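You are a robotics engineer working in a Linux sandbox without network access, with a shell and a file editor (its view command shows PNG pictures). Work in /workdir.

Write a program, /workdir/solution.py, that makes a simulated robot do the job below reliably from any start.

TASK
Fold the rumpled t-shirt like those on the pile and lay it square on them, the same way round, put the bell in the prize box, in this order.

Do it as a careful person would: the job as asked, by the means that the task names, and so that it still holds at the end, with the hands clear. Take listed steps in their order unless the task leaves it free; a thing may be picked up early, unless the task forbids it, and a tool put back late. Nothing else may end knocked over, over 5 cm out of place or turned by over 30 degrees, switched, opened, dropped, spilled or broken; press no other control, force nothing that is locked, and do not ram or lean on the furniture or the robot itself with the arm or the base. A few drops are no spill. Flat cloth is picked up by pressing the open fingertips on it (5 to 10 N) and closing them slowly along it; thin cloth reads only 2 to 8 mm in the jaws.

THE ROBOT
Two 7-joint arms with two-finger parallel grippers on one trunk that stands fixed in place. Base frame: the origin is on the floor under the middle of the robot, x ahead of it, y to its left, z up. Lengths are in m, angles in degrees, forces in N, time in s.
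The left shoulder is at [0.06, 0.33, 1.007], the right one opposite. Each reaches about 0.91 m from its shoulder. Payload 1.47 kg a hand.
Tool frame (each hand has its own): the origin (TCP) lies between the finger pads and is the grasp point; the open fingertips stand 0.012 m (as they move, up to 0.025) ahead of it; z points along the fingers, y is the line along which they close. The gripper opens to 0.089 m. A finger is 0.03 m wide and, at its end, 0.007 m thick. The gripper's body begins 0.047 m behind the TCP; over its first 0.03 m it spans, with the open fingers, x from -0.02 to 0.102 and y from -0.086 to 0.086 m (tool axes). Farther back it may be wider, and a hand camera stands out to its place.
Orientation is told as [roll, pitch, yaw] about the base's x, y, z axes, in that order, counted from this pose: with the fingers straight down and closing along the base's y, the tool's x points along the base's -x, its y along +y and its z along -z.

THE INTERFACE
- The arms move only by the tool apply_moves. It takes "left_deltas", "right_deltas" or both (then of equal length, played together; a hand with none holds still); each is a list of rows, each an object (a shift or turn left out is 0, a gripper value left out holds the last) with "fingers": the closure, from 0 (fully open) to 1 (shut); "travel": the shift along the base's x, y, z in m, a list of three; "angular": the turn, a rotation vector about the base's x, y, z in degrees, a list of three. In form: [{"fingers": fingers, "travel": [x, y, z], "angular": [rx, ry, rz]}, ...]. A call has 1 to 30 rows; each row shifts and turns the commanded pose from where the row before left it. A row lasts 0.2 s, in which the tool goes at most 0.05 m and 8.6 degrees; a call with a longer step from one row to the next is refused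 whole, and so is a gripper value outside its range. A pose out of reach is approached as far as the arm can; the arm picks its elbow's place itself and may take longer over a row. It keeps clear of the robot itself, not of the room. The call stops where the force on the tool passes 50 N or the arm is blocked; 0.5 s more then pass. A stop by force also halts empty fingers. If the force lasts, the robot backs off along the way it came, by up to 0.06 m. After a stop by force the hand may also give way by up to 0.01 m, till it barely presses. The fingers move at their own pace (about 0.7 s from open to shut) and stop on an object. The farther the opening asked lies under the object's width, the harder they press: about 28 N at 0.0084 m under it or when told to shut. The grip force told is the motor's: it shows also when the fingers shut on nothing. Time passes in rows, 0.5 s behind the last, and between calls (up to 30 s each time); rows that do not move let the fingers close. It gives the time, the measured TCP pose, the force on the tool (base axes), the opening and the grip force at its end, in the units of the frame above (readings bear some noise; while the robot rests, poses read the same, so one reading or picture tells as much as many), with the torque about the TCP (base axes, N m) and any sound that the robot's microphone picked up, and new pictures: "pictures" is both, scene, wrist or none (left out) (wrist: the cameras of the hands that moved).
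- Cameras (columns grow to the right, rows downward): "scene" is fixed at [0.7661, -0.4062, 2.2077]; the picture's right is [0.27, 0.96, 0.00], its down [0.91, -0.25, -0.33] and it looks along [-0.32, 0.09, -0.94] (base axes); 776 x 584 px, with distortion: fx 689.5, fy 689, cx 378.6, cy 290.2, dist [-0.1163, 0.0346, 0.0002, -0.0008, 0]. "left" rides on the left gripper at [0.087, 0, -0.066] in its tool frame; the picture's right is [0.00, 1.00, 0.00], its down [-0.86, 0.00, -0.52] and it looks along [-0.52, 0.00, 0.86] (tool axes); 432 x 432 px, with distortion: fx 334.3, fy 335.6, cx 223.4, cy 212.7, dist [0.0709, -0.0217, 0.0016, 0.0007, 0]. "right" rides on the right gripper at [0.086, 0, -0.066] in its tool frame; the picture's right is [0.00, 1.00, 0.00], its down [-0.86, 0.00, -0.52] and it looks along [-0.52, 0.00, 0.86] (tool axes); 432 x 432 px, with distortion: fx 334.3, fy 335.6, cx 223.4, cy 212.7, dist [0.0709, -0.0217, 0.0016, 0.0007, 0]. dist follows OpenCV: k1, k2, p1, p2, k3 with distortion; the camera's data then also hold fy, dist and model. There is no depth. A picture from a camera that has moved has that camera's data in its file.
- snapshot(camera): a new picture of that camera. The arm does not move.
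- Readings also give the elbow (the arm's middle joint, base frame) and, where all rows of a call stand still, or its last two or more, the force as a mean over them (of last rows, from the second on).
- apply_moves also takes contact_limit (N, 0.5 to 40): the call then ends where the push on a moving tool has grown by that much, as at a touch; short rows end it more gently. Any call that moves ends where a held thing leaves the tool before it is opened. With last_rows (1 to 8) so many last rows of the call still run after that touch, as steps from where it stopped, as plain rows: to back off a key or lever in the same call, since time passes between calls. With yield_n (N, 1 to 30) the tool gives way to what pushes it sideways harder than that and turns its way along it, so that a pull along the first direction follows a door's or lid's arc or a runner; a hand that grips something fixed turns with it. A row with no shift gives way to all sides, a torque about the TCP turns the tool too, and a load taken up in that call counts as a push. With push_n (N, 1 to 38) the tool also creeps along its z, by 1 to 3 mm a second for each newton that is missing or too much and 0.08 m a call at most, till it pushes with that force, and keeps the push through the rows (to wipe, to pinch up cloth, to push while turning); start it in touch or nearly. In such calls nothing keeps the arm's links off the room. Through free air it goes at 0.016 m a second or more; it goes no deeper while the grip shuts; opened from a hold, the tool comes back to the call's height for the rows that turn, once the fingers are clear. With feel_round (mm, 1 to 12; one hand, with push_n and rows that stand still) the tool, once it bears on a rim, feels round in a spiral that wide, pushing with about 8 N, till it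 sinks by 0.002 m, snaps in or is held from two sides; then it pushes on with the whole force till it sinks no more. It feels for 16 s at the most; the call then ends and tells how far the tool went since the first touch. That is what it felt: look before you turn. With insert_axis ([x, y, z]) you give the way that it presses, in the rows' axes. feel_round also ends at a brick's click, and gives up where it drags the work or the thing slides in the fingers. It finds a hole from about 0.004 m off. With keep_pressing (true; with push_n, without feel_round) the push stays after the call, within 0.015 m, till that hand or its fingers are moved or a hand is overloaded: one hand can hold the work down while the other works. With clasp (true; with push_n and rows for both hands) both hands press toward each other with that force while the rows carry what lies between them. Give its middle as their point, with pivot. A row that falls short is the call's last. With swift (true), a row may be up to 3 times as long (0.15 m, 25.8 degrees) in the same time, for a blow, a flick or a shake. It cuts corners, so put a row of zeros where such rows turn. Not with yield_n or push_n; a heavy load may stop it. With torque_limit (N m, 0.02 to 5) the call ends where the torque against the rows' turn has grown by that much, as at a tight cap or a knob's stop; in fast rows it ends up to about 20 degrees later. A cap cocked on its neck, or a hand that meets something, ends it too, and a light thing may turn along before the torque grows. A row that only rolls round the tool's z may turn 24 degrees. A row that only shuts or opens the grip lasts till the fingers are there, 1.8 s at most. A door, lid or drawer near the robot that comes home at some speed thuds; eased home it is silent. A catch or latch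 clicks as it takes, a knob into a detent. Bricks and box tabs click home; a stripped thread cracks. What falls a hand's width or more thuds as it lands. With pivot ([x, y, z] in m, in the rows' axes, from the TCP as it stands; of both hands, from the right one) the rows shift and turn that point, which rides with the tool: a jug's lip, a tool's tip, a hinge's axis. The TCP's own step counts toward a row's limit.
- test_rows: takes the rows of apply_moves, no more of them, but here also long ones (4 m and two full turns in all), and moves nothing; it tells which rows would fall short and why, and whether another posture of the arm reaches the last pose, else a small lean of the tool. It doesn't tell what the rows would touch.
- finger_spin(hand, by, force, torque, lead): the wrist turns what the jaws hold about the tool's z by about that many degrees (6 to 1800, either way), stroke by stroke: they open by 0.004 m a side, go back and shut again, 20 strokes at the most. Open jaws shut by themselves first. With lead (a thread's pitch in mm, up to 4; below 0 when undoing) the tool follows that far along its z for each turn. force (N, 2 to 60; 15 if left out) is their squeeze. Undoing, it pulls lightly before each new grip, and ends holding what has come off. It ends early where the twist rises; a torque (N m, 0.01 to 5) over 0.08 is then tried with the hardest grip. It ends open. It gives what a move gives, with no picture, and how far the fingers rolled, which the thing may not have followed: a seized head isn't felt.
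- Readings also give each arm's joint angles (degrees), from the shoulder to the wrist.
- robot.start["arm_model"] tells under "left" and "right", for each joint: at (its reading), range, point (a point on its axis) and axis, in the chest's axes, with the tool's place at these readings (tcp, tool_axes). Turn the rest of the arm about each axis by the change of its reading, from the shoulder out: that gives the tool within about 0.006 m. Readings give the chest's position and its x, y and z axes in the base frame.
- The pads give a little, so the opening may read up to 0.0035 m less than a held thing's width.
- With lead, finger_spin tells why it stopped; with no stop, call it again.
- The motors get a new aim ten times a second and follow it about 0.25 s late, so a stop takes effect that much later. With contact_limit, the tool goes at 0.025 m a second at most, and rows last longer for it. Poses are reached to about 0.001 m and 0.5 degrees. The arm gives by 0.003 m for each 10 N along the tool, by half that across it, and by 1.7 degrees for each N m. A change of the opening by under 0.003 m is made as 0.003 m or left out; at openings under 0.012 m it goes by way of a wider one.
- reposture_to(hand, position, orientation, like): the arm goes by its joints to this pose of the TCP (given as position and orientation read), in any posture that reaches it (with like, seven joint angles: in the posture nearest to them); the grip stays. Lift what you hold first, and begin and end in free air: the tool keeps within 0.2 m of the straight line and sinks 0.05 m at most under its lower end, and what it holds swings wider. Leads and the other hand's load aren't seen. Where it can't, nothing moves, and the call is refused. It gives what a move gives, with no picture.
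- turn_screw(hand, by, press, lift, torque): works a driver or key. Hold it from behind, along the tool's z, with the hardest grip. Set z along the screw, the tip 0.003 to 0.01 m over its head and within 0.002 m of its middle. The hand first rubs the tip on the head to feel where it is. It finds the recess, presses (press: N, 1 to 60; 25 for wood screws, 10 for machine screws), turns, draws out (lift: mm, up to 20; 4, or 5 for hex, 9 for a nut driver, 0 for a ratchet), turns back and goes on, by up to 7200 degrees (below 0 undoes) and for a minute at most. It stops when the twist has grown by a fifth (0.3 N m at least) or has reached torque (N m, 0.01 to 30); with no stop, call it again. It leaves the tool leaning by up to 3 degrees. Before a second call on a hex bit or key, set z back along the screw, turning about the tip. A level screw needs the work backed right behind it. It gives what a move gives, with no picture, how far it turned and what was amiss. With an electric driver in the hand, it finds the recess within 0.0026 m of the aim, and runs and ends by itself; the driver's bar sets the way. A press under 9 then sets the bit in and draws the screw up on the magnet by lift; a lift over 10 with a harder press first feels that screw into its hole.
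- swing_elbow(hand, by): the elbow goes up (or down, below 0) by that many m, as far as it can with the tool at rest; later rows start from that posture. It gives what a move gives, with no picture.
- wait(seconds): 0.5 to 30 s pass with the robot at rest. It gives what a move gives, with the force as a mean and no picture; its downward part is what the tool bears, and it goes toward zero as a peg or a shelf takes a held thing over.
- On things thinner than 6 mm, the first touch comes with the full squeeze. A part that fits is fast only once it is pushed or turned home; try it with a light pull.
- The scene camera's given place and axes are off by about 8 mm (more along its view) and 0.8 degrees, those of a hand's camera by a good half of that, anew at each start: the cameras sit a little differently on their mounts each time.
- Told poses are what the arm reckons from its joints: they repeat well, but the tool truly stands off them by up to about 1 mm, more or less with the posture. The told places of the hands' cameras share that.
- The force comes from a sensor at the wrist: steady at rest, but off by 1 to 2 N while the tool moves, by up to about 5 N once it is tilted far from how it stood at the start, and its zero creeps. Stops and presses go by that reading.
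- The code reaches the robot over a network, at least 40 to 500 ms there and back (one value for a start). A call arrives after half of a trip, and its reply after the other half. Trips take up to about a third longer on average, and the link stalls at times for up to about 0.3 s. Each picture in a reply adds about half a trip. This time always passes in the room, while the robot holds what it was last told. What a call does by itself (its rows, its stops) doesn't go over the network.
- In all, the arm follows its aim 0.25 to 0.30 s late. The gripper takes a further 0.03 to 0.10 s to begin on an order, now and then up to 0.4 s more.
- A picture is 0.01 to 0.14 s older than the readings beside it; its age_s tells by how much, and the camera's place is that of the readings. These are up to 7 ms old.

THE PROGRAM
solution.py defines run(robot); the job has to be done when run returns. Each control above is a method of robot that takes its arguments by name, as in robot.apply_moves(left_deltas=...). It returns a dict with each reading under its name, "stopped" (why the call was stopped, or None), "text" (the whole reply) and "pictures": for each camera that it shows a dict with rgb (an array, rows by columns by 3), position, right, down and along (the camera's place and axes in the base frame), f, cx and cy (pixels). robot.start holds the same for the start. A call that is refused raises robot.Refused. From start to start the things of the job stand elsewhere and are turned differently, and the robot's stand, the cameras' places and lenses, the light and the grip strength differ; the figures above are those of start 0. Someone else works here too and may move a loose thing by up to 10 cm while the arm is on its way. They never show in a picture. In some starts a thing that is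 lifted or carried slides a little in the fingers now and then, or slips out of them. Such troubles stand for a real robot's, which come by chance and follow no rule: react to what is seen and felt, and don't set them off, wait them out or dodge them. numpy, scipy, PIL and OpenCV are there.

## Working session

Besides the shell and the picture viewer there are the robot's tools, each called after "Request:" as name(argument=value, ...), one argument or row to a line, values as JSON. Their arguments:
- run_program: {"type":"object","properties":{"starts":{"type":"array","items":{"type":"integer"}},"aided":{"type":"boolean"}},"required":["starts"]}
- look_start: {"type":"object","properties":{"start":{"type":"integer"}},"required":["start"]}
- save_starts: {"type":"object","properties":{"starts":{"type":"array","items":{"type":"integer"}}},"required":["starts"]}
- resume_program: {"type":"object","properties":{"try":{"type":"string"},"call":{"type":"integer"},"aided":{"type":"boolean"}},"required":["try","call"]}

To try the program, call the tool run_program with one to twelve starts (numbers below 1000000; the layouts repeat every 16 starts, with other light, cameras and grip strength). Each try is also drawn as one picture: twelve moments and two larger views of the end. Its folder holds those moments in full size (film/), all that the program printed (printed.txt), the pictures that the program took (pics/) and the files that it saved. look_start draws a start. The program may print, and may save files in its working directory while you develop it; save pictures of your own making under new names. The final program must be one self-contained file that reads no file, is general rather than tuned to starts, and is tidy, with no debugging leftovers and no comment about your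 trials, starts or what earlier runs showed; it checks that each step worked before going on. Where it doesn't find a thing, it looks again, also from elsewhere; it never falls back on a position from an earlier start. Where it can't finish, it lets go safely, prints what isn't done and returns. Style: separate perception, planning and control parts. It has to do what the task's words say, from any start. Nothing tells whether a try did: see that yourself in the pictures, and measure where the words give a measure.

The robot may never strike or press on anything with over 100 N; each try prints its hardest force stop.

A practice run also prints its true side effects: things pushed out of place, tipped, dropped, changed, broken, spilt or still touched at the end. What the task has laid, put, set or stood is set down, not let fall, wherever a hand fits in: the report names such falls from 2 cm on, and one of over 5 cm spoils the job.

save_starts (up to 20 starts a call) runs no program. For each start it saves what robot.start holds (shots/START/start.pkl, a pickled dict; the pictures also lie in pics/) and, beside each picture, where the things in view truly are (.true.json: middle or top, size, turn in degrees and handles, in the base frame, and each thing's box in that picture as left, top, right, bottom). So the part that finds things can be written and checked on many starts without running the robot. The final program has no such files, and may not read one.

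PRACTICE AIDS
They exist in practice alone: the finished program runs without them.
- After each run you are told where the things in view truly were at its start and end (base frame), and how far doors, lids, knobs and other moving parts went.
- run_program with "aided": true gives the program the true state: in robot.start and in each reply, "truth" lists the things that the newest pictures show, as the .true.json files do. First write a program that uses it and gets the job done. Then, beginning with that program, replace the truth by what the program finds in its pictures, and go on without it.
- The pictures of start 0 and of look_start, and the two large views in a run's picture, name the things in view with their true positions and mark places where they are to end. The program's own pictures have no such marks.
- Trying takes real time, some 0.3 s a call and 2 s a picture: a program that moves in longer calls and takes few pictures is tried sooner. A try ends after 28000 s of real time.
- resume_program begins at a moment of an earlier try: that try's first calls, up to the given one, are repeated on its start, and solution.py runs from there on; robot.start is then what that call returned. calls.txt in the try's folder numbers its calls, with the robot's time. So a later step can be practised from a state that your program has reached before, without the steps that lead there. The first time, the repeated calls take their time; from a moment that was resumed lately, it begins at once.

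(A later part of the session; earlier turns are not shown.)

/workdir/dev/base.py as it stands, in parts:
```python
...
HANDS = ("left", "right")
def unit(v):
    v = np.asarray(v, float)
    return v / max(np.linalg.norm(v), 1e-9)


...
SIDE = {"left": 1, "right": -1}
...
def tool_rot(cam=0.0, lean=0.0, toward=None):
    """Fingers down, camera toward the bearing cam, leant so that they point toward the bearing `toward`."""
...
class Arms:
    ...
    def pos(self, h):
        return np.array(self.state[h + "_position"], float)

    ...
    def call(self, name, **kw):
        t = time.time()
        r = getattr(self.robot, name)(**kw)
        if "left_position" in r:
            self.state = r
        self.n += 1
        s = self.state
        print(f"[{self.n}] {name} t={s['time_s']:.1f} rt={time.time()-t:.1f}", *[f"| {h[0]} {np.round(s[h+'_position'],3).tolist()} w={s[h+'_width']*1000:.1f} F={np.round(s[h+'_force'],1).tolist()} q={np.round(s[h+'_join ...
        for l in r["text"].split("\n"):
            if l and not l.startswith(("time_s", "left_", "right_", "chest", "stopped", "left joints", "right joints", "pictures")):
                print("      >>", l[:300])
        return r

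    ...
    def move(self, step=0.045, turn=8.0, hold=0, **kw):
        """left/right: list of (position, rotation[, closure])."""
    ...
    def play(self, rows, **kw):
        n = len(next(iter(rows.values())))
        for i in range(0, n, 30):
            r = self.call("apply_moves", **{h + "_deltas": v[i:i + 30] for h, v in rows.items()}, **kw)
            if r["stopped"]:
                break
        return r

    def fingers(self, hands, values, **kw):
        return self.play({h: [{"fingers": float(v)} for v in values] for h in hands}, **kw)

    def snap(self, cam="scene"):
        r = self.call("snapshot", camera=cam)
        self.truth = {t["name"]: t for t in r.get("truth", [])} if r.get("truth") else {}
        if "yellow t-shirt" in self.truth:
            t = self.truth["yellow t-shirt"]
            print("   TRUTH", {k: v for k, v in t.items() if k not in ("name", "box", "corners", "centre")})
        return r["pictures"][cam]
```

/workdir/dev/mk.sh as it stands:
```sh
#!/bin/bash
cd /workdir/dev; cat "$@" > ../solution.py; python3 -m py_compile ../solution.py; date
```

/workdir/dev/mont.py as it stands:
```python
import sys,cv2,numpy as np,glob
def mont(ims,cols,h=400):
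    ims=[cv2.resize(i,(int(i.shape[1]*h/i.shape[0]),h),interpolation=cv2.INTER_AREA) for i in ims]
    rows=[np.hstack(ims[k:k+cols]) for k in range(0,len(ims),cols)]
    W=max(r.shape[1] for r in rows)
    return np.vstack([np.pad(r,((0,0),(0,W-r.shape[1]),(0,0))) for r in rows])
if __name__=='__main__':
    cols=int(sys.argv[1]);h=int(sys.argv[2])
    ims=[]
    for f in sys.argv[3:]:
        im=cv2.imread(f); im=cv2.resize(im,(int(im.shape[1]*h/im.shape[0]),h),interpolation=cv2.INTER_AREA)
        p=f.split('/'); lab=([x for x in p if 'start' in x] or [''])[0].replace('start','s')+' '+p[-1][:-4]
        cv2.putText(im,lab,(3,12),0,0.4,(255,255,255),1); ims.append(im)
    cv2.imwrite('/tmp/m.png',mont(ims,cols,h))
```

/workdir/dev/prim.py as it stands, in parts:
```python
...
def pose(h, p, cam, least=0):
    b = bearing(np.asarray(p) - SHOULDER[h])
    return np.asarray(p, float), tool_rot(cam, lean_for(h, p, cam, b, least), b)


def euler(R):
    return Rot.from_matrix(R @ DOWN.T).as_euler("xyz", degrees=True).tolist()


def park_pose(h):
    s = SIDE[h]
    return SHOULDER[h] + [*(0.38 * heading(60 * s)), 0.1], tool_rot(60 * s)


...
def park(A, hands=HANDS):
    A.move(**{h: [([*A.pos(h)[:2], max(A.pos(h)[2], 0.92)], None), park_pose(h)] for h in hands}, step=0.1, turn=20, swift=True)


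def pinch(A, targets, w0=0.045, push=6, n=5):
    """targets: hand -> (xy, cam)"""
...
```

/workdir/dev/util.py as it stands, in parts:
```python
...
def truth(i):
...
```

Request:
run_program(
  starts=[3,5,7,8],
  aided=true,
)

```text
start 3: the program ran to its end; ended at 66 s after 23 calls; force stops 0; side effects: none; picture: runs/004_start3/film.png
truly, at the start (base frame, m): yellow t-shirt middle [0.567, 0.306, 0.775], its own corners (two of the hem, then the upper outer ends) [[0.521, 0.259, 0.741], [0.549, 0.323, 0.741], [0.669, 0.341, 0.741], [0.604, 0.281, 0.741]], the middle of its top edge [0.59, 0.292, 0.816], 17% lying open; bell middle [0.231, -0.294, 0.756], turned 121.0 degrees; club box top [0.323, -0.421, 0.761], turned -89.0 degrees; prize board middle [0.322, -0.358, 0.748], turned -89.0 degrees; folded yellow t-shirt middle [0.542, -0.405, 0.788], turned -86.0 degrees; folded yellow t-shirt middle [0.554, -0.398, 0.767], turned -89.0 degrees; prize box middle [0.323, -0.421, 0.774], turned -89.0 degrees; t-shirt board middle [0.548, -0.402, 0.748], turned -87.0 degrees; red reflector middle [0.334, -0.466, 0.772], turned -3.0 degrees
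truly, at the end (base frame, m): yellow t-shirt middle [0.725, 0.112, 0.746], its own corners (two of the hem, then the upper outer ends) [[0.838, -0.169, 0.745], [0.673, 0.037, 0.742], [0.811, 0.319, 0.764], [0.502, -0.011, 0.749]], the middle of its top edge [0.602, 0.252, 0.742], 66% lying open; bell middle [0.231, -0.294, 0.756], turned 121.0 degrees; club box top [0.323, -0.421, 0.761], turned -89.0 degrees; red reflector middle [0.334, -0.466, 0.772], turned -3.0 degrees; prize box middle [0.323, -0.421, 0.774], turned -89.0 degrees
pose now lies on the row's line, as far along as the tool got
[16] snapshot t=51.0 rt=4.7 | l [0.401, 0.31, 1.22] w=6.0 F=[0.0, -3.1, -0.3] q=[-16, -46, 9, 123, 15, 73, -69] | r [0.399, -0.191, 1.216] w=3.2 F=[0.2, 2.3, -0.6] q=[-81, -71, 28, 114, 67, 116, -90] 
      >> taken
   TRUTH {'top_z': 1.223, 'own_corners': [[0.405, -0.193, 1.196], [0.427, 0.024, 1.04], [0.412, 0.308, 1.204], [0.392, 0.005, 0.879]], 'lies_open': 0.14, 'neck': [0.394, 0.251, 1.013]}
[17] snapshot t=51.0 rt=3.9 | l [0.401, 0.31, 1.22] w=6.0 F=[0.0, -3.1, -0.3] q=[-16, -46, 9, 123, 15, 73, -69] | r [0.399, -0.191, 1.216] w=3.2 F=[0.2, 2.3, -0.6] q=[-81, -71, 28, 114, 67, 116, -90] 
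      >> taken
   TRUTH {'top_z': 1.223, 'own_corners': [[0.405, -0.193, 1.196], [0.426, 0.024, 1.04], [0.412, 0.308, 1.204], [0.392, 0.005, 0.88]], 'lies_open': 0.14, 'neck': [0.393, 0.251, 1.013]}
[18] apply_moves t=56.3 rt=32.5 | l [0.8, 0.307, 0.786] w=6.0 F=[-0.2, -2.4, 0.4] q=[-10, 51, 14, 85, -27, 16, -41] | r [0.8, -0.187, 0.787] w=3.2 F=[0.0, 2.3, 0.2] q=[-125, -100, 84, 77, 118, 68, -84] 
[19] apply_moves t=58.5 rt=8.8 | l [0.799, 0.306, 0.786] w=44.0 F=[-0.1, 0.0, -0.1] q=[-10, 51, 13, 85, -27, 16, -40] | r [0.8, -0.189, 0.786] w=44.0 F=[0.2, -0.6, -0.2] q=[-125, -100, 84, 77, 118, 68, -84] 
[20] apply_moves t=62.3 rt=7.6 | l [0.251, 0.661, 1.106] w=44.0 F=[-0.2, -0.1, 0.1] q=[-49, -18, -9, 112, -3, 86, 3] | r [0.252, -0.658, 1.107] w=44.0 F=[0.2, 0.2, 0.2] q=[-158, -60, 52, 108, 46, 111, -45] 
[21] snapshot t=62.3 rt=1.7 | l [0.251, 0.661, 1.106] w=44.0 F=[-0.2, -0.1, 0.1] q=[-49, -18, -9, 112, -3, 86, 3] | r [0.252, -0.658, 1.107] w=44.0 F=[0.2, 0.2, 0.2] q=[-158, -60, 52, 108, 46, 111, -45] 
      >> taken
   TRUTH {'top_z': 0.783, 'own_corners': [[0.838, -0.169, 0.745], [0.673, 0.037, 0.742], [0.811, 0.319, 0.764], [0.502, -0.011, 0.749]], 'lies_open': 0.66, 'neck': [0.602, 0.252, 0.742]}
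[22] apply_moves t=65.5 rt=2.0 | l [0.521, 0.059, 1.329] w=44.0 F=[0.0, 0.1, -0.2] q=[-13, 13, 69, 57, -37, 96, 42] | r [0.252, -0.658, 1.107] w=44.0 F=[0.4, -0.4, 0.1] q=[-158, -60, 52, 108, 46, 111, -45] 
[23] snapshot t=65.5 rt=1.0 | l [0.521, 0.059, 1.329] w=44.0 F=[0.0, 0.1, -0.2] q=[-13, 13, 69, 57, -37, 96, 42] | r [0.252, -0.658, 1.107] w=44.0 F=[0.4, -0.4, 0.1] q=[-158, -60, 52, 108, 46, 111, -45] 
      >> taken
   TRUTH {'top_z': 0.783, 'own_corners': [[0.838, -0.169, 0.745], [0.673, 0.037, 0.742], [0.811, 0.319, 0.764], [0.502, -0.011, 0.749]], 'lies_open': 0.66, 'neck': [0.602, 0.252, 0.742]}

start 5: the program ran to its end; ended at 65 s after 23 calls; force stops 0; side effects: none; picture: runs/004_start5/film.png
truly, at the start (base frame, m): yellow t-shirt middle [0.674, 0.185, 0.775], its own corners (two of the hem, then the upper outer ends) [[0.615, 0.156, 0.741], [0.663, 0.207, 0.741], [0.781, 0.183, 0.741], [0.701, 0.149, 0.741]], the middle of its top edge [0.691, 0.164, 0.816], 17% lying open; bell middle [0.275, -0.418, 0.773], turned -135.0 degrees; club box top [0.317, -0.58, 0.761], turned -86.0 degrees; folded yellow t-shirt middle [0.54, -0.492, 0.788], turned -85.0 degrees; folded yellow t-shirt middle [0.553, -0.483, 0.767], turned -87.0 degrees; t-shirt board middle [0.545, -0.489, 0.748], turned -86.0 degrees; prize board middle [0.312, -0.517, 0.748], turned -86.0 degrees; prize box middle [0.317, -0.58, 0.774], turned -86.0 degrees; red reflector middle [0.33, -0.624, 0.772], turned 0.0 degrees
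truly, at the end (base frame, m): yellow t-shirt middle [0.789, -0.015, 0.753], its own corners (two of the hem, then the upper outer ends) [[0.711, -0.235, 0.764], [0.749, -0.09, 0.758], [0.816, 0.24, 0.756], [0.838, -0.22, 0.756]], the middle of its top edge [0.853, 0.057, 0.744], 34% lying open; bell middle [0.275, -0.418, 0.773], turned -135.0 degrees; club box top [0.317, -0.58, 0.761], turned -86.0 degrees; red reflector middle [0.33, -0.624, 0.772], turned 0.0 degrees; prize box middle [0.317, -0.58, 0.774], turned -86.0 degrees; prize board middle [0.312, -0.517, 0.748], turned -86.0 degrees
 commanded pose now lies on the row's line, as far along as the tool got
[16] snapshot t=49.6 rt=4.5 | l [0.4, 0.221, 1.22] w=6.0 F=[0.0, -1.7, 0.3] q=[-6, -43, 12, 122, 17, 72, -56] | r [0.399, -0.221, 1.217] w=6.7 F=[-0.2, 2.5, -0.7] q=[-71, -66, 29, 117, 58, 105, -90] 
      >> taken
   TRUTH {'top_z': 1.231, 'own_corners': [[0.388, -0.198, 1.041], [0.421, -0.097, 1.114], [0.413, 0.211, 1.208], [0.397, -0.232, 1.21]], 'lies_open': 0.18, 'neck': [0.435, 0.04, 1.199]}
[17] snapshot t=49.6 rt=4.2 | l [0.4, 0.221, 1.22] w=6.0 F=[0.0, -1.7, 0.3] q=[-6, -43, 12, 122, 17, 72, -56] | r [0.399, -0.221, 1.217] w=6.7 F=[-0.2, 2.5, -0.7] q=[-71, -66, 29, 117, 58, 105, -90] 
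      >> taken
   TRUTH {'top_z': 1.231, 'own_corners': [[0.387, -0.197, 1.041], [0.421, -0.097, 1.114], [0.413, 0.211, 1.208], [0.397, -0.232, 1.21]], 'lies_open': 0.18, 'neck': [0.436, 0.04, 1.199]}
[18] apply_moves t=54.8 rt=33.1 | l [0.8, 0.216, 0.786] w=6.0 F=[0.1, -1.3, 0.7] q=[-3, 53, 14, 82, -26, 18, -34] | r [0.799, -0.218, 0.785] w=6.7 F=[-0.3, 2.1, 0.1] q=[-127, -91, 95, 78, 108, 61, -90] 
[19] apply_moves t=57.1 rt=13.8 | l [0.8, 0.218, 0.785] w=43.9 F=[0.0, 0.7, 0.1] q=[-2, 53, 13, 82, -27, 17, -34] | r [0.799, -0.218, 0.785] w=44.9 F=[-0.2, 0.1, 0.0] q=[-127, -91, 95, 78, 108, 61, -90] 
[20] apply_moves t=60.7 rt=8.2 | l [0.251, 0.659, 1.107] w=43.9 F=[0.1, 0.0, 0.1] q=[-45, -19, -12, 113, -4, 86, 4] | r [0.252, -0.659, 1.107] w=44.9 F=[-0.2, 0.1, 0.1] q=[-152, -53, 53, 108, 41, 105, -40] 
[21] snapshot t=60.7 rt=1.7 | l [0.251, 0.659, 1.107] w=43.9 F=[0.1, 0.0, 0.1] q=[-45, -19, -12, 113, -4, 86, 4] | r [0.252, -0.659, 1.107] w=44.9 F=[-0.2, 0.1, 0.1] q=[-152, -53, 53, 108, 41, 105, -40] 
      >> taken
   TRUTH {'top_z': 0.78, 'own_corners': [[0.711, -0.235, 0.764], [0.749, -0.09, 0.758], [0.816, 0.24, 0.756], [0.838, -0.22, 0.756]], 'lies_open': 0.34, 'neck': [0.853, 0.057, 0.744]}
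[22] apply_moves t=64.0 rt=1.7 | l [0.52, 0.001, 1.331] w=43.9 F=[-0.1, 1.4, 0.7] q=[21, 28, 60, 34, -58, 108, 46] | r [0.252, -0.658, 1.108] w=44.9 F=[-0.4, 0.2, 0.4] q=[-152, -53, 53, 109, 41, 105, -40] 
[23] snapshot t=64.0 rt=0.9 | l [0.52, 0.001, 1.331] w=43.9 F=[-0.1, 1.4, 0.7] q=[21, 28, 60, 34, -58, 108, 46] | r [0.252, -0.658, 1.108] w=44.9 F=[-0.4, 0.2, 0.4] q=[-152, -53, 53, 109, 41, 105, -40] 
      >> taken
   TRUTH {'top_z': 0.78, 'own_corners': [[0.711, -0.235, 0.764], [0.749, -0.09, 0.758], [0.816, 0.24, 0.756], [0.838, -0.22, 0.756]], 'lies_open': 0.34, 'neck': [0.853, 0.057, 0.744]}

start 7: the program ran to its end; ended at 59 s after 23 calls; force stops 0; side effects: none; picture: runs/004_start7/film.png
truly, at the start (base frame, m): yellow t-shirt middle [0.786, 0.292, 0.775], its own corners (two of the hem, then the upper outer ends) [[0.731, 0.256, 0.741], [0.772, 0.313, 0.741], [0.893, 0.304, 0.741], [0.817, 0.259, 0.741]], the middle of its top edge [0.806, 0.274, 0.816], 17% lying open; bell middle [0.457, -0.254, 0.773], turned 55.0 degrees; club box top [0.414, -0.434, 0.761], turned -94.0 degrees; prize board middle [0.419, -0.371, 0.748], turned -94.0 degrees; prize box middle [0.414, -0.434, 0.774], turned -94.0 degrees; red reflector middle [0.42, -0.48, 0.772], turned -8.0 degrees; folded yellow t-shirt middle [0.65, -0.422, 0.788], turned -89.0 degrees; folded yellow t-shirt middle [0.659, -0.418, 0.767], turned -92.0 degrees; t-shirt board middle [0.656, -0.419, 0.748], turned -91.0 degrees
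truly, at the end (base frame, m): yellow t-shirt middle [0.595, 0.338, 0.759], its own corners (two of the hem, then the upper outer ends) [[0.589, 0.321, 0.742], [0.526, 0.307, 0.765], [0.833, 0.307, 0.741], [0.38, 0.344, 0.745]], the middle of its top edge [0.635, 0.417, 0.742], 30% lying open; bell middle [0.457, -0.254, 0.773], turned 55.0 degrees; club box top [0.414, -0.434, 0.761], turned -94.0 degrees; red reflector middle [0.42, -0.48, 0.772], turned -8.0 degrees; prize box middle [0.414, -0.434, 0.774], turned -94.0 degrees
0.399, -0.224, 1.22] w=0.0 F=[-0.4, 1.6, 0.9] q=[-66, -60, 28, 116, 56, 102, -88] 
[16] snapshot t=45.0 rt=2.8 | l [0.4, 0.316, 1.22] w=6.0 F=[-0.1, 0.7, -0.6] q=[1, -44, -2, 123, 6, 72, -62] | r [0.399, -0.224, 1.22] w=0.0 F=[-0.4, 1.6, 0.9] q=[-66, -60, 28, 116, 56, 102, -88] 
      >> taken
   TRUTH {'top_z': 1.216, 'own_corners': [[0.444, 0.301, 0.742], [0.381, 0.324, 0.9], [0.429, 0.304, 1.186], [0.372, 0.374, 0.778]], 'lies_open': 0.09, 'neck': [0.439, 0.395, 1.043]}
[17] snapshot t=45.0 rt=3.9 | l [0.4, 0.316, 1.22] w=6.0 F=[-0.1, 0.7, -0.6] q=[1, -44, -2, 123, 6, 72, -62] | r [0.399, -0.224, 1.22] w=0.0 F=[-0.4, 1.6, 0.9] q=[-66, -60, 28, 116, 56, 102, -88] 
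      >> taken
   TRUTH {'top_z': 1.216, 'own_corners': [[0.444, 0.301, 0.742], [0.382, 0.32, 0.9], [0.429, 0.304, 1.186], [0.372, 0.368, 0.777]], 'lies_open': 0.09, 'neck': [0.439, 0.394, 1.042]}
[18] apply_moves t=50.0 rt=36.0 | l [0.799, 0.313, 0.784] w=6.0 F=[-0.2, 0.9, -0.1] q=[-1, 50, 2, 86, -4, 14, -57] | r [0.8, -0.222, 0.785] w=0.0 F=[-0.3, 1.3, 0.8] q=[-127, -88, 98, 77, 105, 58, -90] 
[19] apply_moves t=51.4 rt=8.1 | l [0.799, 0.313, 0.784] w=43.9 F=[-0.3, 0.7, 0.2] q=[-1, 50, 2, 86, -4, 14, -57] | r [0.8, -0.221, 0.784] w=43.9 F=[-0.4, 1.3, 1.0] q=[-127, -88, 98, 77, 105, 58, -90] 
[20] apply_moves t=54.9 rt=9.0 | l [0.251, 0.659, 1.107] w=43.9 F=[-0.2, -0.1, -0.1] q=[-25, -21, -28, 112, -10, 87, 10] | r [0.252, -0.659, 1.107] w=43.9 F=[-0.2, 0.0, 0.1] q=[-149, -51, 53, 109, 39, 103, -38] 
[21] snapshot t=54.9 rt=1.7 | l [0.251, 0.659, 1.107] w=43.9 F=[-0.2, -0.1, -0.1] q=[-25, -21, -28, 112, -10, 87, 10] | r [0.252, -0.659, 1.107] w=43.9 F=[-0.2, 0.0, 0.1] q=[-149, -51, 53, 109, 39, 103, -38] 
      >> taken
   TRUTH {'top_z': 0.794, 'own_corners': [[0.589, 0.321, 0.742], [0.526, 0.307, 0.765], [0.833, 0.307, 0.741], [0.38, 0.344, 0.745]], 'lies_open': 0.3, 'neck': [0.635, 0.417, 0.742]}
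[22] apply_moves t=58.4 rt=1.9 | l [0.519, 0.047, 1.331] w=43.9 F=[-0.3, 0.7, 0.2] q=[8, 11, 43, 54, -30, 94, 40] | r [0.252, -0.659, 1.108] w=43.9 F=[0.0, -0.1, 0.0] q=[-149, -51, 53, 109, 39, 103, -38] 
[23] snapshot t=58.4 rt=0.9 | l [0.519, 0.047, 1.331] w=43.9 F=[-0.3, 0.7, 0.2] q=[8, 11, 43, 54, -30, 94, 40] | r [0.252, -0.659, 1.108] w=43.9 F=[0.0, -0.1, 0.0] q=[-149, -51, 53, 109, 39, 103, -38] 
      >> taken
   TRUTH {'top_z': 0.794, 'own_corners': [[0.589, 0.321, 0.742], [0.526, 0.307, 0.765], [0.833, 0.307, 0.741], [0.38, 0.344, 0.745]], 'lies_open': 0.3, 'neck': [0.635, 0.417, 0.742]}

start 8: the program ran to its end; ended at 62 s after 23 calls; force stops 0; side effects: none; picture: runs/004_start8/film.png
truly, at the start (base frame, m): yellow t-shirt middle [0.674, 0.108, 0.775], its own corners (two of the hem, then the upper outer ends) [[0.623, 0.067, 0.741], [0.659, 0.127, 0.741], [0.78, 0.129, 0.741], [0.709, 0.078, 0.741]], the middle of its top edge [0.696, 0.091, 0.816], 17% lying open; bell middle [0.317, -0.41, 0.773], turned -111.0 degrees; club box top [0.364, -0.582, 0.761], turned -88.0 degrees; prize board middle [0.362, -0.519, 0.748], turned -88.0 degrees; folded yellow t-shirt middle [0.595, -0.553, 0.788], turned -89.0 degrees; folded yellow t-shirt middle [0.604, -0.548, 0.767], turned -91.0 degrees; prize box middle [0.364, -0.582, 0.774], turned -88.0 degrees; t-shirt board middle [0.6, -0.55, 0.748], turned -90.0 degrees; red reflector middle [0.375, -0.627, 0.772], turned -2.0 degrees
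truly, at the end (base frame, m): yellow t-shirt middle [0.769, -0.064, 0.754], its own corners (two of the hem, then the upper outer ends) [[0.618, -0.198, 0.742], [0.81, -0.168, 0.775], [0.808, 0.187, 0.755], [0.747, -0.215, 0.745]], the middle of its top edge [0.74, -0.005, 0.742], 33% lying open; bell middle [0.317, -0.41, 0.773], turned -111.0 degrees; club box top [0.364, -0.582, 0.761], turned -88.0 degrees; red reflector middle [0.375, -0.627, 0.772], turned -2.0 degrees; prize box middle [0.364, -0.582, 0.774], turned -88.0 degrees; prize board middle [0.362, -0.519, 0.748], turned -88.0 degrees
the commanded pose now lies on the row's line, as far along as the tool got
[16] snapshot t=49.3 rt=2.7 | l [0.4, 0.159, 1.221] w=6.0 F=[0.6, -0.3, -0.1] q=[-4, -40, 17, 118, 20, 72, -49] | r [0.399, -0.16, 1.217] w=6.5 F=[-1.5, 2.8, -0.9] q=[-70, -66, 32, 113, 63, 108, -82] 
      >> taken
   TRUTH {'top_z': 1.219, 'own_corners': [[0.401, -0.185, 0.977], [0.398, -0.167, 1.213], [0.414, 0.15, 1.2], [0.406, -0.203, 1.114]], 'lies_open': 0.19, 'neck': [0.418, 0.006, 1.126]}
[17] snapshot t=49.3 rt=2.9 | l [0.4, 0.159, 1.221] w=6.0 F=[0.6, -0.3, -0.1] q=[-4, -40, 17, 118, 20, 72, -49] | r [0.399, -0.16, 1.217] w=6.5 F=[-1.5, 2.8, -0.9] q=[-70, -66, 32, 113, 63, 108, -82] 
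      >> taken
   TRUTH {'top_z': 1.219, 'own_corners': [[0.402, -0.181, 0.976], [0.398, -0.167, 1.213], [0.414, 0.15, 1.2], [0.406, -0.202, 1.113]], 'lies_open': 0.18, 'neck': [0.417, 0.006, 1.126]}
[18] apply_moves t=53.9 rt=34.1 | l [0.799, 0.155, 0.784] w=6.0 F=[1.0, 0.0, 0.7] q=[0, 56, 17, 78, -30, 20, -28] | r [0.8, -0.157, 0.785] w=6.5 F=[-2.2, 2.8, -0.1] q=[-124, -96, 89, 74, 113, 64, -82] 
[19] apply_moves t=55.2 rt=8.2 | l [0.8, 0.156, 0.784] w=43.9 F=[1.1, 1.6, 0.4] q=[0, 56, 16, 78, -31, 20, -28] | r [0.8, -0.157, 0.785] w=43.9 F=[-1.5, 0.7, 0.2] q=[-124, -96, 89, 74, 113, 64, -82] 
[20] apply_moves t=58.7 rt=8.0 | l [0.251, 0.66, 1.107] w=43.9 F=[0.3, -0.1, -0.1] q=[-48, -19, -10, 112, -3, 86, 3] | r [0.252, -0.659, 1.107] w=44.5 F=[0.1, -0.2, -0.2] q=[-153, -54, 53, 109, 42, 106, -41] 
[21] snapshot t=58.7 rt=1.7 | l [0.251, 0.66, 1.107] w=43.9 F=[0.3, -0.1, -0.1] q=[-48, -19, -10, 112, -3, 86, 3] | r [0.252, -0.659, 1.107] w=44.5 F=[0.1, -0.2, -0.2] q=[-153, -54, 53, 109, 42, 106, -41] 
      >> taken
   TRUTH {'top_z': 0.782, 'own_corners': [[0.618, -0.198, 0.742], [0.81, -0.168, 0.775], [0.808, 0.187, 0.755], [0.747, -0.215, 0.745]], 'lies_open': 0.33, 'neck': [0.74, -0.005, 0.742]}
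[22] apply_moves t=61.7 rt=2.0 | l [0.519, 0.0, 1.33] w=43.9 F=[0.9, 1.8, 0.7] q=[18, 27, 63, 37, -57, 107, 47] | r [0.252, -0.659, 1.107] w=44.5 F=[0.2, 0.1, 0.2] q=[-153, -54, 53, 109, 42, 106, -41] 
[23] snapshot t=61.7 rt=1.0 | l [0.519, 0.0, 1.33] w=43.9 F=[0.9, 1.8, 0.7] q=[18, 27, 63, 37, -57, 107, 47] | r [0.252, -0.659, 1.107] w=44.5 F=[0.2, 0.1, 0.2] q=[-153, -54, 53, 109, 42, 106, -41] 
      >> taken
   TRUTH {'top_z': 0.782, 'own_corners': [[0.618, -0.198, 0.742], [0.81, -0.168, 0.775], [0.808, 0.187, 0.755], [0.747, -0.215, 0.745]], 'lies_open': 0.33, 'neck': [0.74, -0.005, 0.742]}
```

```bash
cd /workdir; grep -v -e TRUTH -e '>> taken' runs/004_start3/printed.txt | head -19| cut -c1-250; grep -e '^\[1[2-4]\]' -e pinch runs/004_start7/printed.txt | cut -c1-220; ls runs/004_start3/pics/*.png | xargs -n1 basename | tr '\n' ' '; F=""; for s in 3 5 7 8; do F="$F $(ls runs/004_start$s/pics/*right.png runs/004_start$s/pics/*left.png | grep -v 000_ | sort)"; done; python3 dev/mont.py 4 330 $F
```

```text
[1] apply_moves t=5.5 rt=3.9 | l [0.59, 0.3, 1.1] w=88.7 F=[-0.1, 0.1, 0.0] q=[140, -18, -126, 81, -14, 89, 10] | r [0.434, -0.162, 1.012] w=88.7 F=[0.2, -0.1, -0.1] q=[83, -22, -51, 122, -18, 73, -140] 
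[2] reposture_to t=10.5 rt=4.5 | l [0.249, 0.659, 1.107] w=88.7 F=[0.0, -0.2, 0.0] q=[-57, -19, -3, 113, -1, 86, 1] | r [0.434, -0.162, 1.012] w=88.7 F=[-0.1, 0.2, 0.1] q=[83, -22, -51, 122, -18, 73, -140] 
[3] apply_moves t=15.3 rt=2.7 | l [0.25, 0.659, 1.107] w=88.7 F=[0.0, 0.0, -0.2] q=[-57, -19, -3, 113, -1, 86, 1] | r [0.434, -0.162, 1.1] w=88.7 F=[-0.2, 0.0, -0.2] q=[56, -15, -27, 109, -7, 85, 6] 
[4] reposture_to t=18.7 rt=2.8 | l [0.25, 0.659, 1.107] w=88.7 F=[0.0, -0.1, -0.1] q=[-57, -19, -3, 113, -1, 86, 1] | r [0.25, -0.659, 1.107] w=88.7 F=[0.1, 0.2, 0.0] q=[-57, -18, -2, 112, -1, 86, 1] 
[5] snapshot t=18.7 rt=1.7 | l [0.25, 0.659, 1.107] w=88.7 F=[0.0, -0.1, -0.1] q=[-57, -19, -3, 113, -1, 86, 1] | r [0.25, -0.659, 1.107] w=88.7 F=[0.1, 0.2, 0.0] q=[-57, -18, -2, 112, -1, 86, 1] 
pinch left [0.664 0.339] 0.8890559869192783 0
[6] apply_moves t=23.2 rt=4.2 | l [0.665, 0.339, 0.773] w=60.0 F=[0.1, 0.0, 0.0] q=[-19, 42, 22, 93, -20, 49, 12] | r [0.25, -0.659, 1.107] w=88.7 F=[0.3, 0.2, 0.1] q=[-57, -18, -2, 112, -1, 86, 1] 
[7] apply_moves t=26.1 rt=14.7 | l [0.667, 0.34, 0.768] w=6.5 F=[-0.2, 0.9, 6.8] q=[-18, 43, 22, 93, -20, 48, 13] | r [0.25, -0.659, 1.107] w=88.7 F=[0.3, 0.2, 0.3] q=[-57, -18, -2, 112, -1, 86, 1] 
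[8] apply_moves t=32.2 rt=51.8 | l [0.556, 0.006, 1.287] w=6.0 F=[0.2, 0.1, -1.0] q=[-12, 2, 45, 78, 2, 63, 32] | r [0.29, -0.358, 1.019] w=88.7 F=[0.5, -0.7, 0.8] q=[-96, -70, 6, 177, 65, 119, -108] 
      >> right hand out of reach, approached as far as the arm can: row 19 (row 19: the arm would meet the robot's body; short by 0.023 m and 7.0 degrees)
[9] snapshot t=32.2 rt=4.4 | l [0.556, 0.006, 1.287] w=6.0 F=[0.2, 0.1, -1.0] q=[-12, 2, 45, 78, 2, 63, 32] | r [0.29, -0.358, 1.019] w=88.7 F=[0.5, -0.7, 0.8] q=[-96, -70, 6, 177, 65, 119, -108] 
[10] apply_moves t=38.1 rt=42.9 | l [0.551, 0.357, 0.82] w=6.0 F=[0.3, -0.3, -0.2] q=[-33, 19, 30, 122, -14, 42, 6] | r [0.471, -0.041, 1.15] w=88.7 F=[0.4, -0.4, 0.0] q=[-95, -97, 29, 104, 91, 121, -12] 
[11] snapshot t=38.1 rt=5.0 | l [0.551, 0.357, 0.82] w=6.0 F=[0.3, -0.3, -0.2] q=[-33, 19, 30, 122, -14, 42, 6] | r [0.471, -0.041, 1.15] w=88.7 F=[0.4, -0.4, 0.0] q=[-95, -97, 29, 104, 91, 121, -12] 
pinch right [ 0.555 -0.06 ] 60 0
[12] apply_moves t=41.8 rt=25.8 | l [0.55, 0.358, 0.82] w=6.0 F=[-0.1, -0.1, -0.2] q=[-33, 19, 30, 122, -14, 42, 6] | r [0.555, -0.061, 0.776] w=45.2 F=[-0.4, 0.6, 0.2] q=[-94, -98, 82, 100, 97, 100, -73] 
[13] apply_moves t=44.9 rt=28.5 | l [0.55, 0.358, 0.82] w=6.0 F=[-0.1, -0.2, -0.2] q=[-33, 19, 30, 122, -14, 42, 6] | r [0.556, -0.061, 0.767] w=3.5 F=[0.4, 1.0, 5.1] q=[-94, -98, 82, 100, 97, 99, -73] 
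[14] apply_moves t=49.0 rt=33.8 | l [0.401, 0.29, 1.221] w=6.0 F=[-0.2, -1.3, -0.5] q=[-16, -46, 12, 123, 15, 73, -67] | r [0.399, -0.171, 1.217] w=3.2 F=[0.2, 1.0, -0.4] q=[-81, -73, 28, 114, 69, 117, -88] 
[15] apply_moves t=51.0 rt=14.4 | l [0.401, 0.31, 1.22] w=6.0 F=[0.0, -3.1, -0.3] q=[-16, -46, 9, 123, 15, 73, -69] | r [0.399, -0.191, 1.216] w=3.2 F=[0.2, 2.3, -0.6] q=[-81, -71, 28, 114, 67, 116, -90] stopped in row 6 (right hand): the force on th
[16] snapshot t=51.0 rt=4.7 | l [0.401, 0.31, 1.22] w=6.0 F=[0.0, -3.1, -0.3] q=[-16, -46, 9, 123, 15, 73, -69] | r [0.399, -0.191, 1.216] w=3.2 F=[0.2, 2.3, -0.6] q=[-81, -71, 28, 114, 67, 116, -90] 
pinch left [0.888 0.303] -1.8370047515947285 36
pinch right [ 0.544 -0.013] 60 0
[12] apply_moves t=32.5 rt=8.1 | l [0.594, -0.005, 1.264] w=6.5 F=[0.0, 0.8, -0.4] q=[-1, 8, 37, 76, -4, 58, 34] | r [0.291, -0.374, 1.022] w=45.1 F=[-0.9, 2.7, 1.7] q=[-39, -87, -42, 181, 30, 70, -73] 
[13] apply_moves t=35.9 rt=22.6 | l [0.594, -0.005, 1.264] w=6.5 F=[0.0, 0.9, -0.4] q=[-1, 8, 37, 76, -4, 58, 34] | r [0.301, -0.368, 1.018] w=0.0 F=[-0.8, 2.9, 1.9] q=[-81, -69, 0, 177, 64, 104, -101] 
[14] apply_moves t=41.5 rt=49.6 | l [0.4, 0.246, 1.22] w=6.0 F=[0.1, 0.5, -0.6] q=[1, -44, 7, 123, 8, 71, -54] | r [0.4, -0.154, 1.221] w=0.0 F=[-0.3, 1.2, 0.9] q=[-64, -65, 32, 114, 60, 103, -80] 
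000_left.png 000_right.png 000_scene.png 007_scene.png 013_right.png 016_right.png 023_scene.png 024_right.png 029_scene.png 031_left.png 
```

View /tmp/m.png

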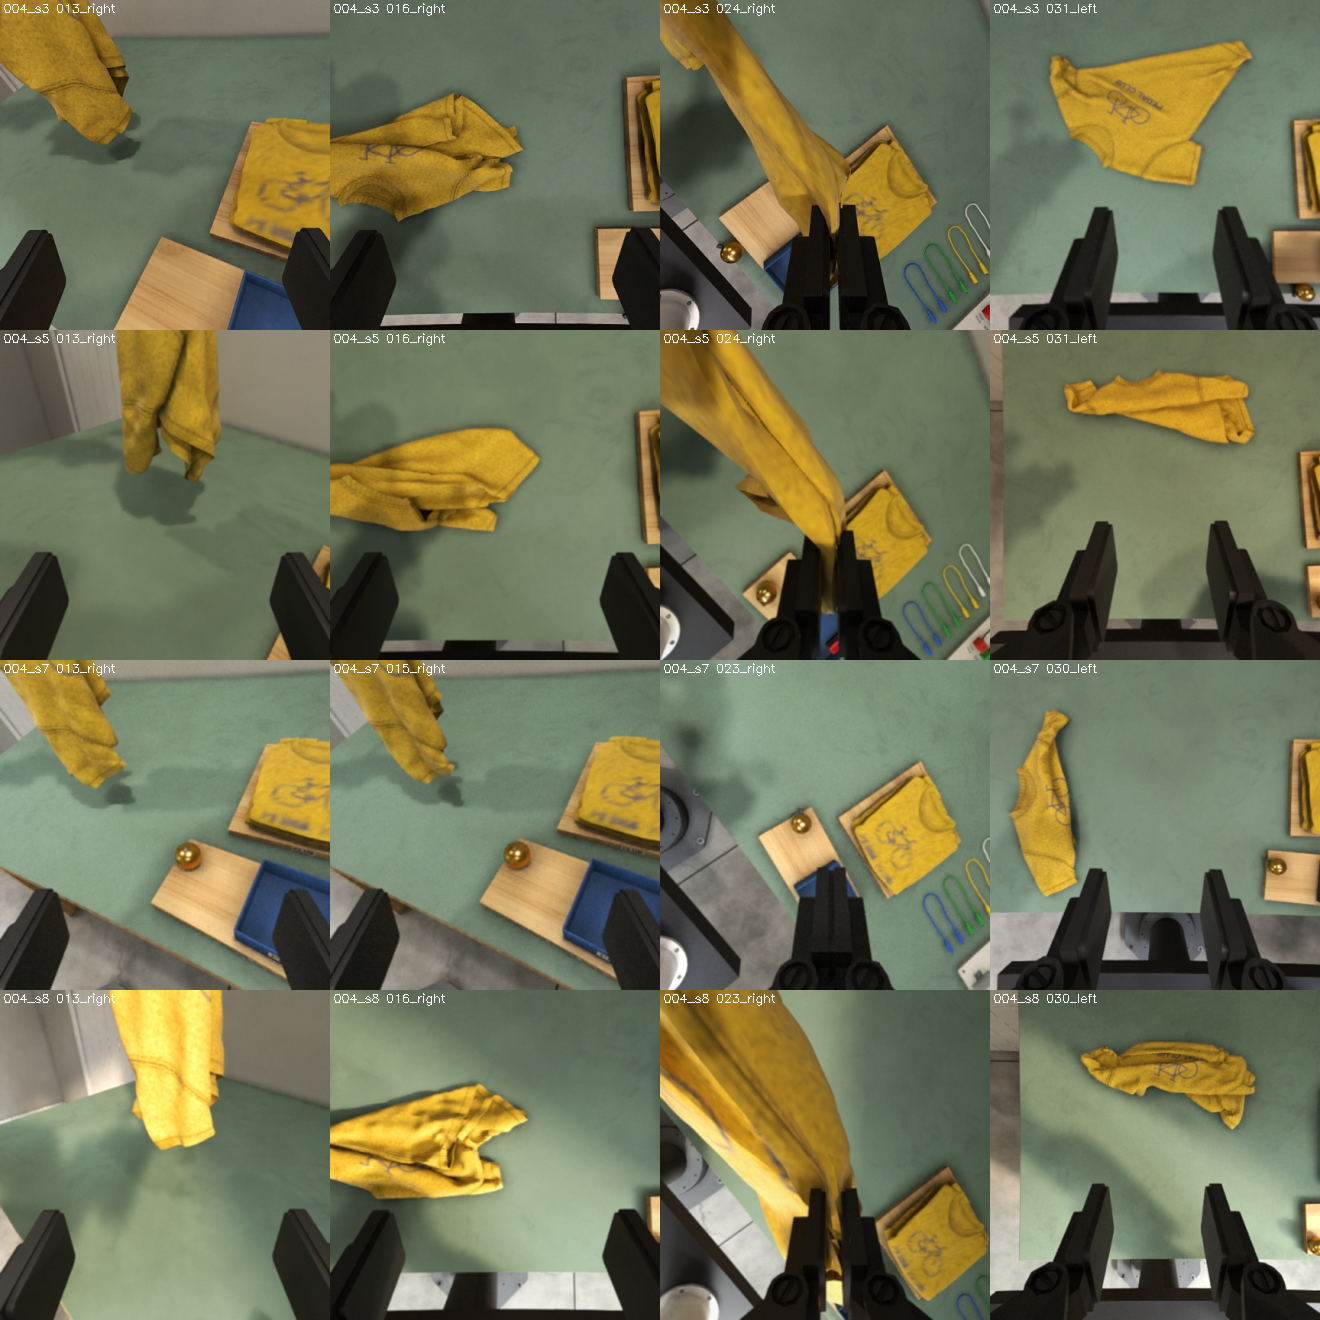

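```bash
cd /workdir/dev
python3 - <<'EOF'
s=open('base.py').read()
s=s.replace('''DOWN = ''','''def print(*a):
    with open("log.txt", "a") as f:
        f.write(" ".join(str(x) for x in a) + "\\n")


DOWN = ''',1).replace('"pictures")):','"pictures", "taken")):')
open('base.py','w').write(s)
EOF
cat > e3.py <<'EOF'

def view(A, x, y, z=1.3, h="left"):
    A.move(**{h: [([x - 0.03, y, z], tool_rot(0, 31), 0)]}, step=0.1, turn=20, swift=True)
    return A.snap(h)


def run(robot):
    A = Arms(robot)
    A.snap()
    t = A.truth["yellow t-shirt"]
    yc = 0.04
    C = np.array(t["own_corners"])[:, :2]; m = np.array(t["centre"])[:2]
    G = [c + unit(m - c) * 0.02 for c in C]
    park(A, ["left"])
    p, R = park_pose("right")
    A.call("reposture_to", hand="right", position=p.tolist(), orientation=euler(R), like=[-60, -20, 0, 110, 0, 90, 0])
    pinch(A, {"right": (G[0], 20), "left": (G[3], -70)})
    d = 0.32
    A.move(**{h: [pose(h, [*A.pos(h)[:2], 0.9], -70 if h == "left" else 20, 15), pose(h, [0.45, yc + SIDE[h] * d / 2, 1.26 + 0.02 * SIDE[h]], -40 * SIDE[h], 30)] for h in HANDS})
    A.play({h: [{"travel": [0, 0.005 * SIDE[h], 0]}] * 14 for h in HANDS}, contact_limit=2)
    A.snap("scene")
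    ys = {h: A.pos(h)[1] - 0.004 * SIDE[h] for h in HANDS}
    A.move(**{h: [pose(h, [0.34, ys[h], 1.2 + 0.02 * SIDE[h]], -40 * SIDE[h], 30), pose(h, [0.55, ys[h], 0.95 + 0.01 * SIDE[h]], -40 * SIDE[h], 30), pose(h, [0.74 + 0.02 * SIDE[h], ys[h], 0.785], -40 * SIDE[h], 20)] for h in HANDS})
    A.fingers(HANDS, [0.5])
    park(A)
    A.snap()
    view(A, 0.53, yc)
EOF
./mk.sh base.py vis.py prim.py e3.py
```

```text
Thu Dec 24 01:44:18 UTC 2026
```

Request:
resume_program(
  try="004_start3",
  call=23,
  aided=true,
)

```text
start 3: the program ran to its end; ended at 105 s after 14 calls; force stops 0; side effects: none; picture: runs/005_start3/film.png
truly, at the start (base frame, m): yellow t-shirt middle [0.567, 0.306, 0.775], its own corners (two of the hem, then the upper outer ends) [[0.521, 0.259, 0.741], [0.549, 0.323, 0.741], [0.669, 0.341, 0.741], [0.604, 0.281, 0.741]], the middle of its top edge [0.59, 0.292, 0.816], 17% lying open; bell middle [0.231, -0.294, 0.756], turned 121.0 degrees; club box top [0.323, -0.421, 0.761], turned -89.0 degrees; prize board middle [0.322, -0.358, 0.748], turned -89.0 degrees; folded yellow t-shirt middle [0.542, -0.405, 0.788], turned -86.0 degrees; folded yellow t-shirt middle [0.554, -0.398, 0.767], turned -89.0 degrees; prize box middle [0.323, -0.421, 0.774], turned -89.0 degrees; t-shirt board middle [0.548, -0.402, 0.748], turned -87.0 degrees; red reflector middle [0.334, -0.466, 0.772], turned -3.0 degrees
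truly, at the end (base frame, m): yellow t-shirt middle [0.585, 0.08, 0.745], its own corners (two of the hem, then the upper outer ends) [[0.761, -0.149, 0.752], [0.496, -0.158, 0.742], [0.474, 0.155, 0.748], [0.796, 0.216, 0.757]], the middle of its top edge [0.537, 0.275, 0.742], 81% lying open; bell middle [0.231, -0.294, 0.756], turned 121.0 degrees; club box top [0.323, -0.421, 0.761], turned -89.0 degrees; red reflector middle [0.334, -0.466, 0.772], turned -3.0 degrees; prize box middle [0.323, -0.421, 0.774], turned -89.0 degrees
```

```bash
cd /workdir; cat > dev/last.sh <<'EOF'
#!/bin/bash
# last.sh cols h [pattern]
cd /workdir; D=$(ls -d runs/*/ | tail -1); echo $D; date
sed -E 's/ q=\[[^]]*\]//g' $D/log.txt | cut -c1-${W:-200} | tail -${N:-30}
python3 dev/mont.py $1 $2 $(ls $D/pics/*${3}.png | grep -v /000_ | tail -${P:-12})
EOF
chmod +x dev/last.sh; dev/last.sh 3 500
```

```text
runs/005_start3/
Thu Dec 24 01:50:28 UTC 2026
[1] snapshot t=65.7 rt=1.3 | l [0.52, 0.059, 1.329] w=44.0 F=[0.0, 0.1, -0.1] | r [0.252, -0.658, 1.107] w=44.0 F=[0.1, -0.2, 0.1] 
   TRUTH {'top_z': 0.783, 'own_corners': [[0.838, -0.169, 0.745], [0.673, 0.037, 0.742], [0.811, 0.319, 0.764], [0.502, -0.011, 0.749]], 'lies_open': 0.66, 'neck': [0.602, 0.252, 0.742]}
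[2] apply_moves t=69.0 rt=1.5 | l [0.249, 0.659, 1.109] w=44.0 F=[-0.2, -0.1, 0.6] | r [0.252, -0.659, 1.107] w=44.0 F=[0.1, -0.2, 0.0] 
[3] reposture_to t=72.8 rt=1.9 | l [0.25, 0.659, 1.108] w=44.0 F=[0.0, -0.1, 0.0] | r [0.25, -0.66, 1.107] w=44.0 F=[0.1, -0.2, 0.3] 
pinch right [ 0.831 -0.15 ] 20 24
pinch left [ 0.52  -0.001] -70 0
[4] apply_moves t=78.9 rt=7.0 | l [0.519, -0.002, 0.777] w=44.0 F=[-0.2, 0.2, 0.0] | r [0.816, -0.154, 0.779] w=44.0 F=[0.4, -0.5, -0.2] 
[5] apply_moves t=81.8 rt=13.9 | l [0.521, -0.003, 0.767] w=3.5 F=[1.8, -0.4, 5.2] | r [0.823, -0.151, 0.771] w=4.0 F=[-1.2, -0.1, 6.0] 
[6] apply_moves t=86.5 rt=22.1 | l [0.449, 0.2, 1.275] w=3.5 F=[-0.2, 0.0, -0.4] | r [0.449, -0.121, 1.234] w=2.7 F=[0.4, -0.1, 0.0] 
[7] apply_moves t=88.7 rt=9.3 | l [0.449, 0.224, 1.275] w=3.5 F=[-0.1, -1.4, -0.5] | r [0.45, -0.145, 1.234] w=2.7 F=[0.6, 1.0, -0.3] stopped in row 7 (left hand): the force on the tool changed by as 
[8] snapshot t=88.7 rt=2.5 | l [0.449, 0.224, 1.275] w=3.5 F=[-0.1, -1.4, -0.5] | r [0.45, -0.145, 1.234] w=2.7 F=[0.6, 1.0, -0.3] 
   TRUTH {'top_z': 1.281, 'own_corners': [[0.465, -0.138, 1.21], [0.477, -0.141, 0.917], [0.476, 0.121, 0.777], [0.461, 0.218, 1.256]], 'lies_open': 0.12, 'neck': [0.446, 0.264, 1.0]}
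[9] apply_moves t=94.4 rt=28.2 | l [0.759, 0.221, 0.786] w=3.5 F=[-0.5, -1.5, -0.1] | r [0.719, -0.141, 0.786] w=3.2 F=[0.6, 1.2, 0.0] 
[10] apply_moves t=96.6 rt=8.1 | l [0.76, 0.22, 0.785] w=44.5 F=[0.0, -0.1, -0.2] | r [0.72, -0.142, 0.786] w=44.0 F=[0.7, -0.4, -0.3] 
[11] apply_moves t=100.3 rt=2.4 | l [0.251, 0.659, 1.107] w=44.5 F=[0.0, -0.1, 0.0] | r [0.25, -0.659, 1.107] w=44.0 F=[-0.1, -0.4, 0.4] 
[12] snapshot t=100.3 rt=2.4 | l [0.251, 0.659, 1.107] w=44.5 F=[0.0, -0.1, 0.0] | r [0.25, -0.659, 1.107] w=44.0 F=[-0.1, -0.4, 0.4] 
   TRUTH {'top_z': 0.776, 'own_corners': [[0.761, -0.149, 0.752], [0.496, -0.158, 0.742], [0.474, 0.155, 0.748], [0.796, 0.216, 0.757]], 'lies_open': 0.81, 'neck': [0.537, 0.275, 0.742]}
[13] apply_moves t=104.4 rt=2.6 | l [0.498, 0.04, 1.301] w=88.5 F=[-0.1, 0.0, -0.1] | r [0.25, -0.66, 1.107] w=44.0 F=[0.3, 0.3, 0.1] 
[14] snapshot t=104.4 rt=0.9 | l [0.498, 0.04, 1.301] w=88.5 F=[-0.1, 0.0, -0.1] | r [0.25, -0.66, 1.107] w=44.0 F=[0.3, 0.3, 0.1] 
   TRUTH {'top_z': 0.776, 'own_corners': [[0.761, -0.149, 0.752], [0.496, -0.158, 0.742], [0.474, 0.155, 0.748], [0.796, 0.216, 0.757]], 'lies_open': 0.81, 'neck': [0.537, 0.275, 0.742]}
```

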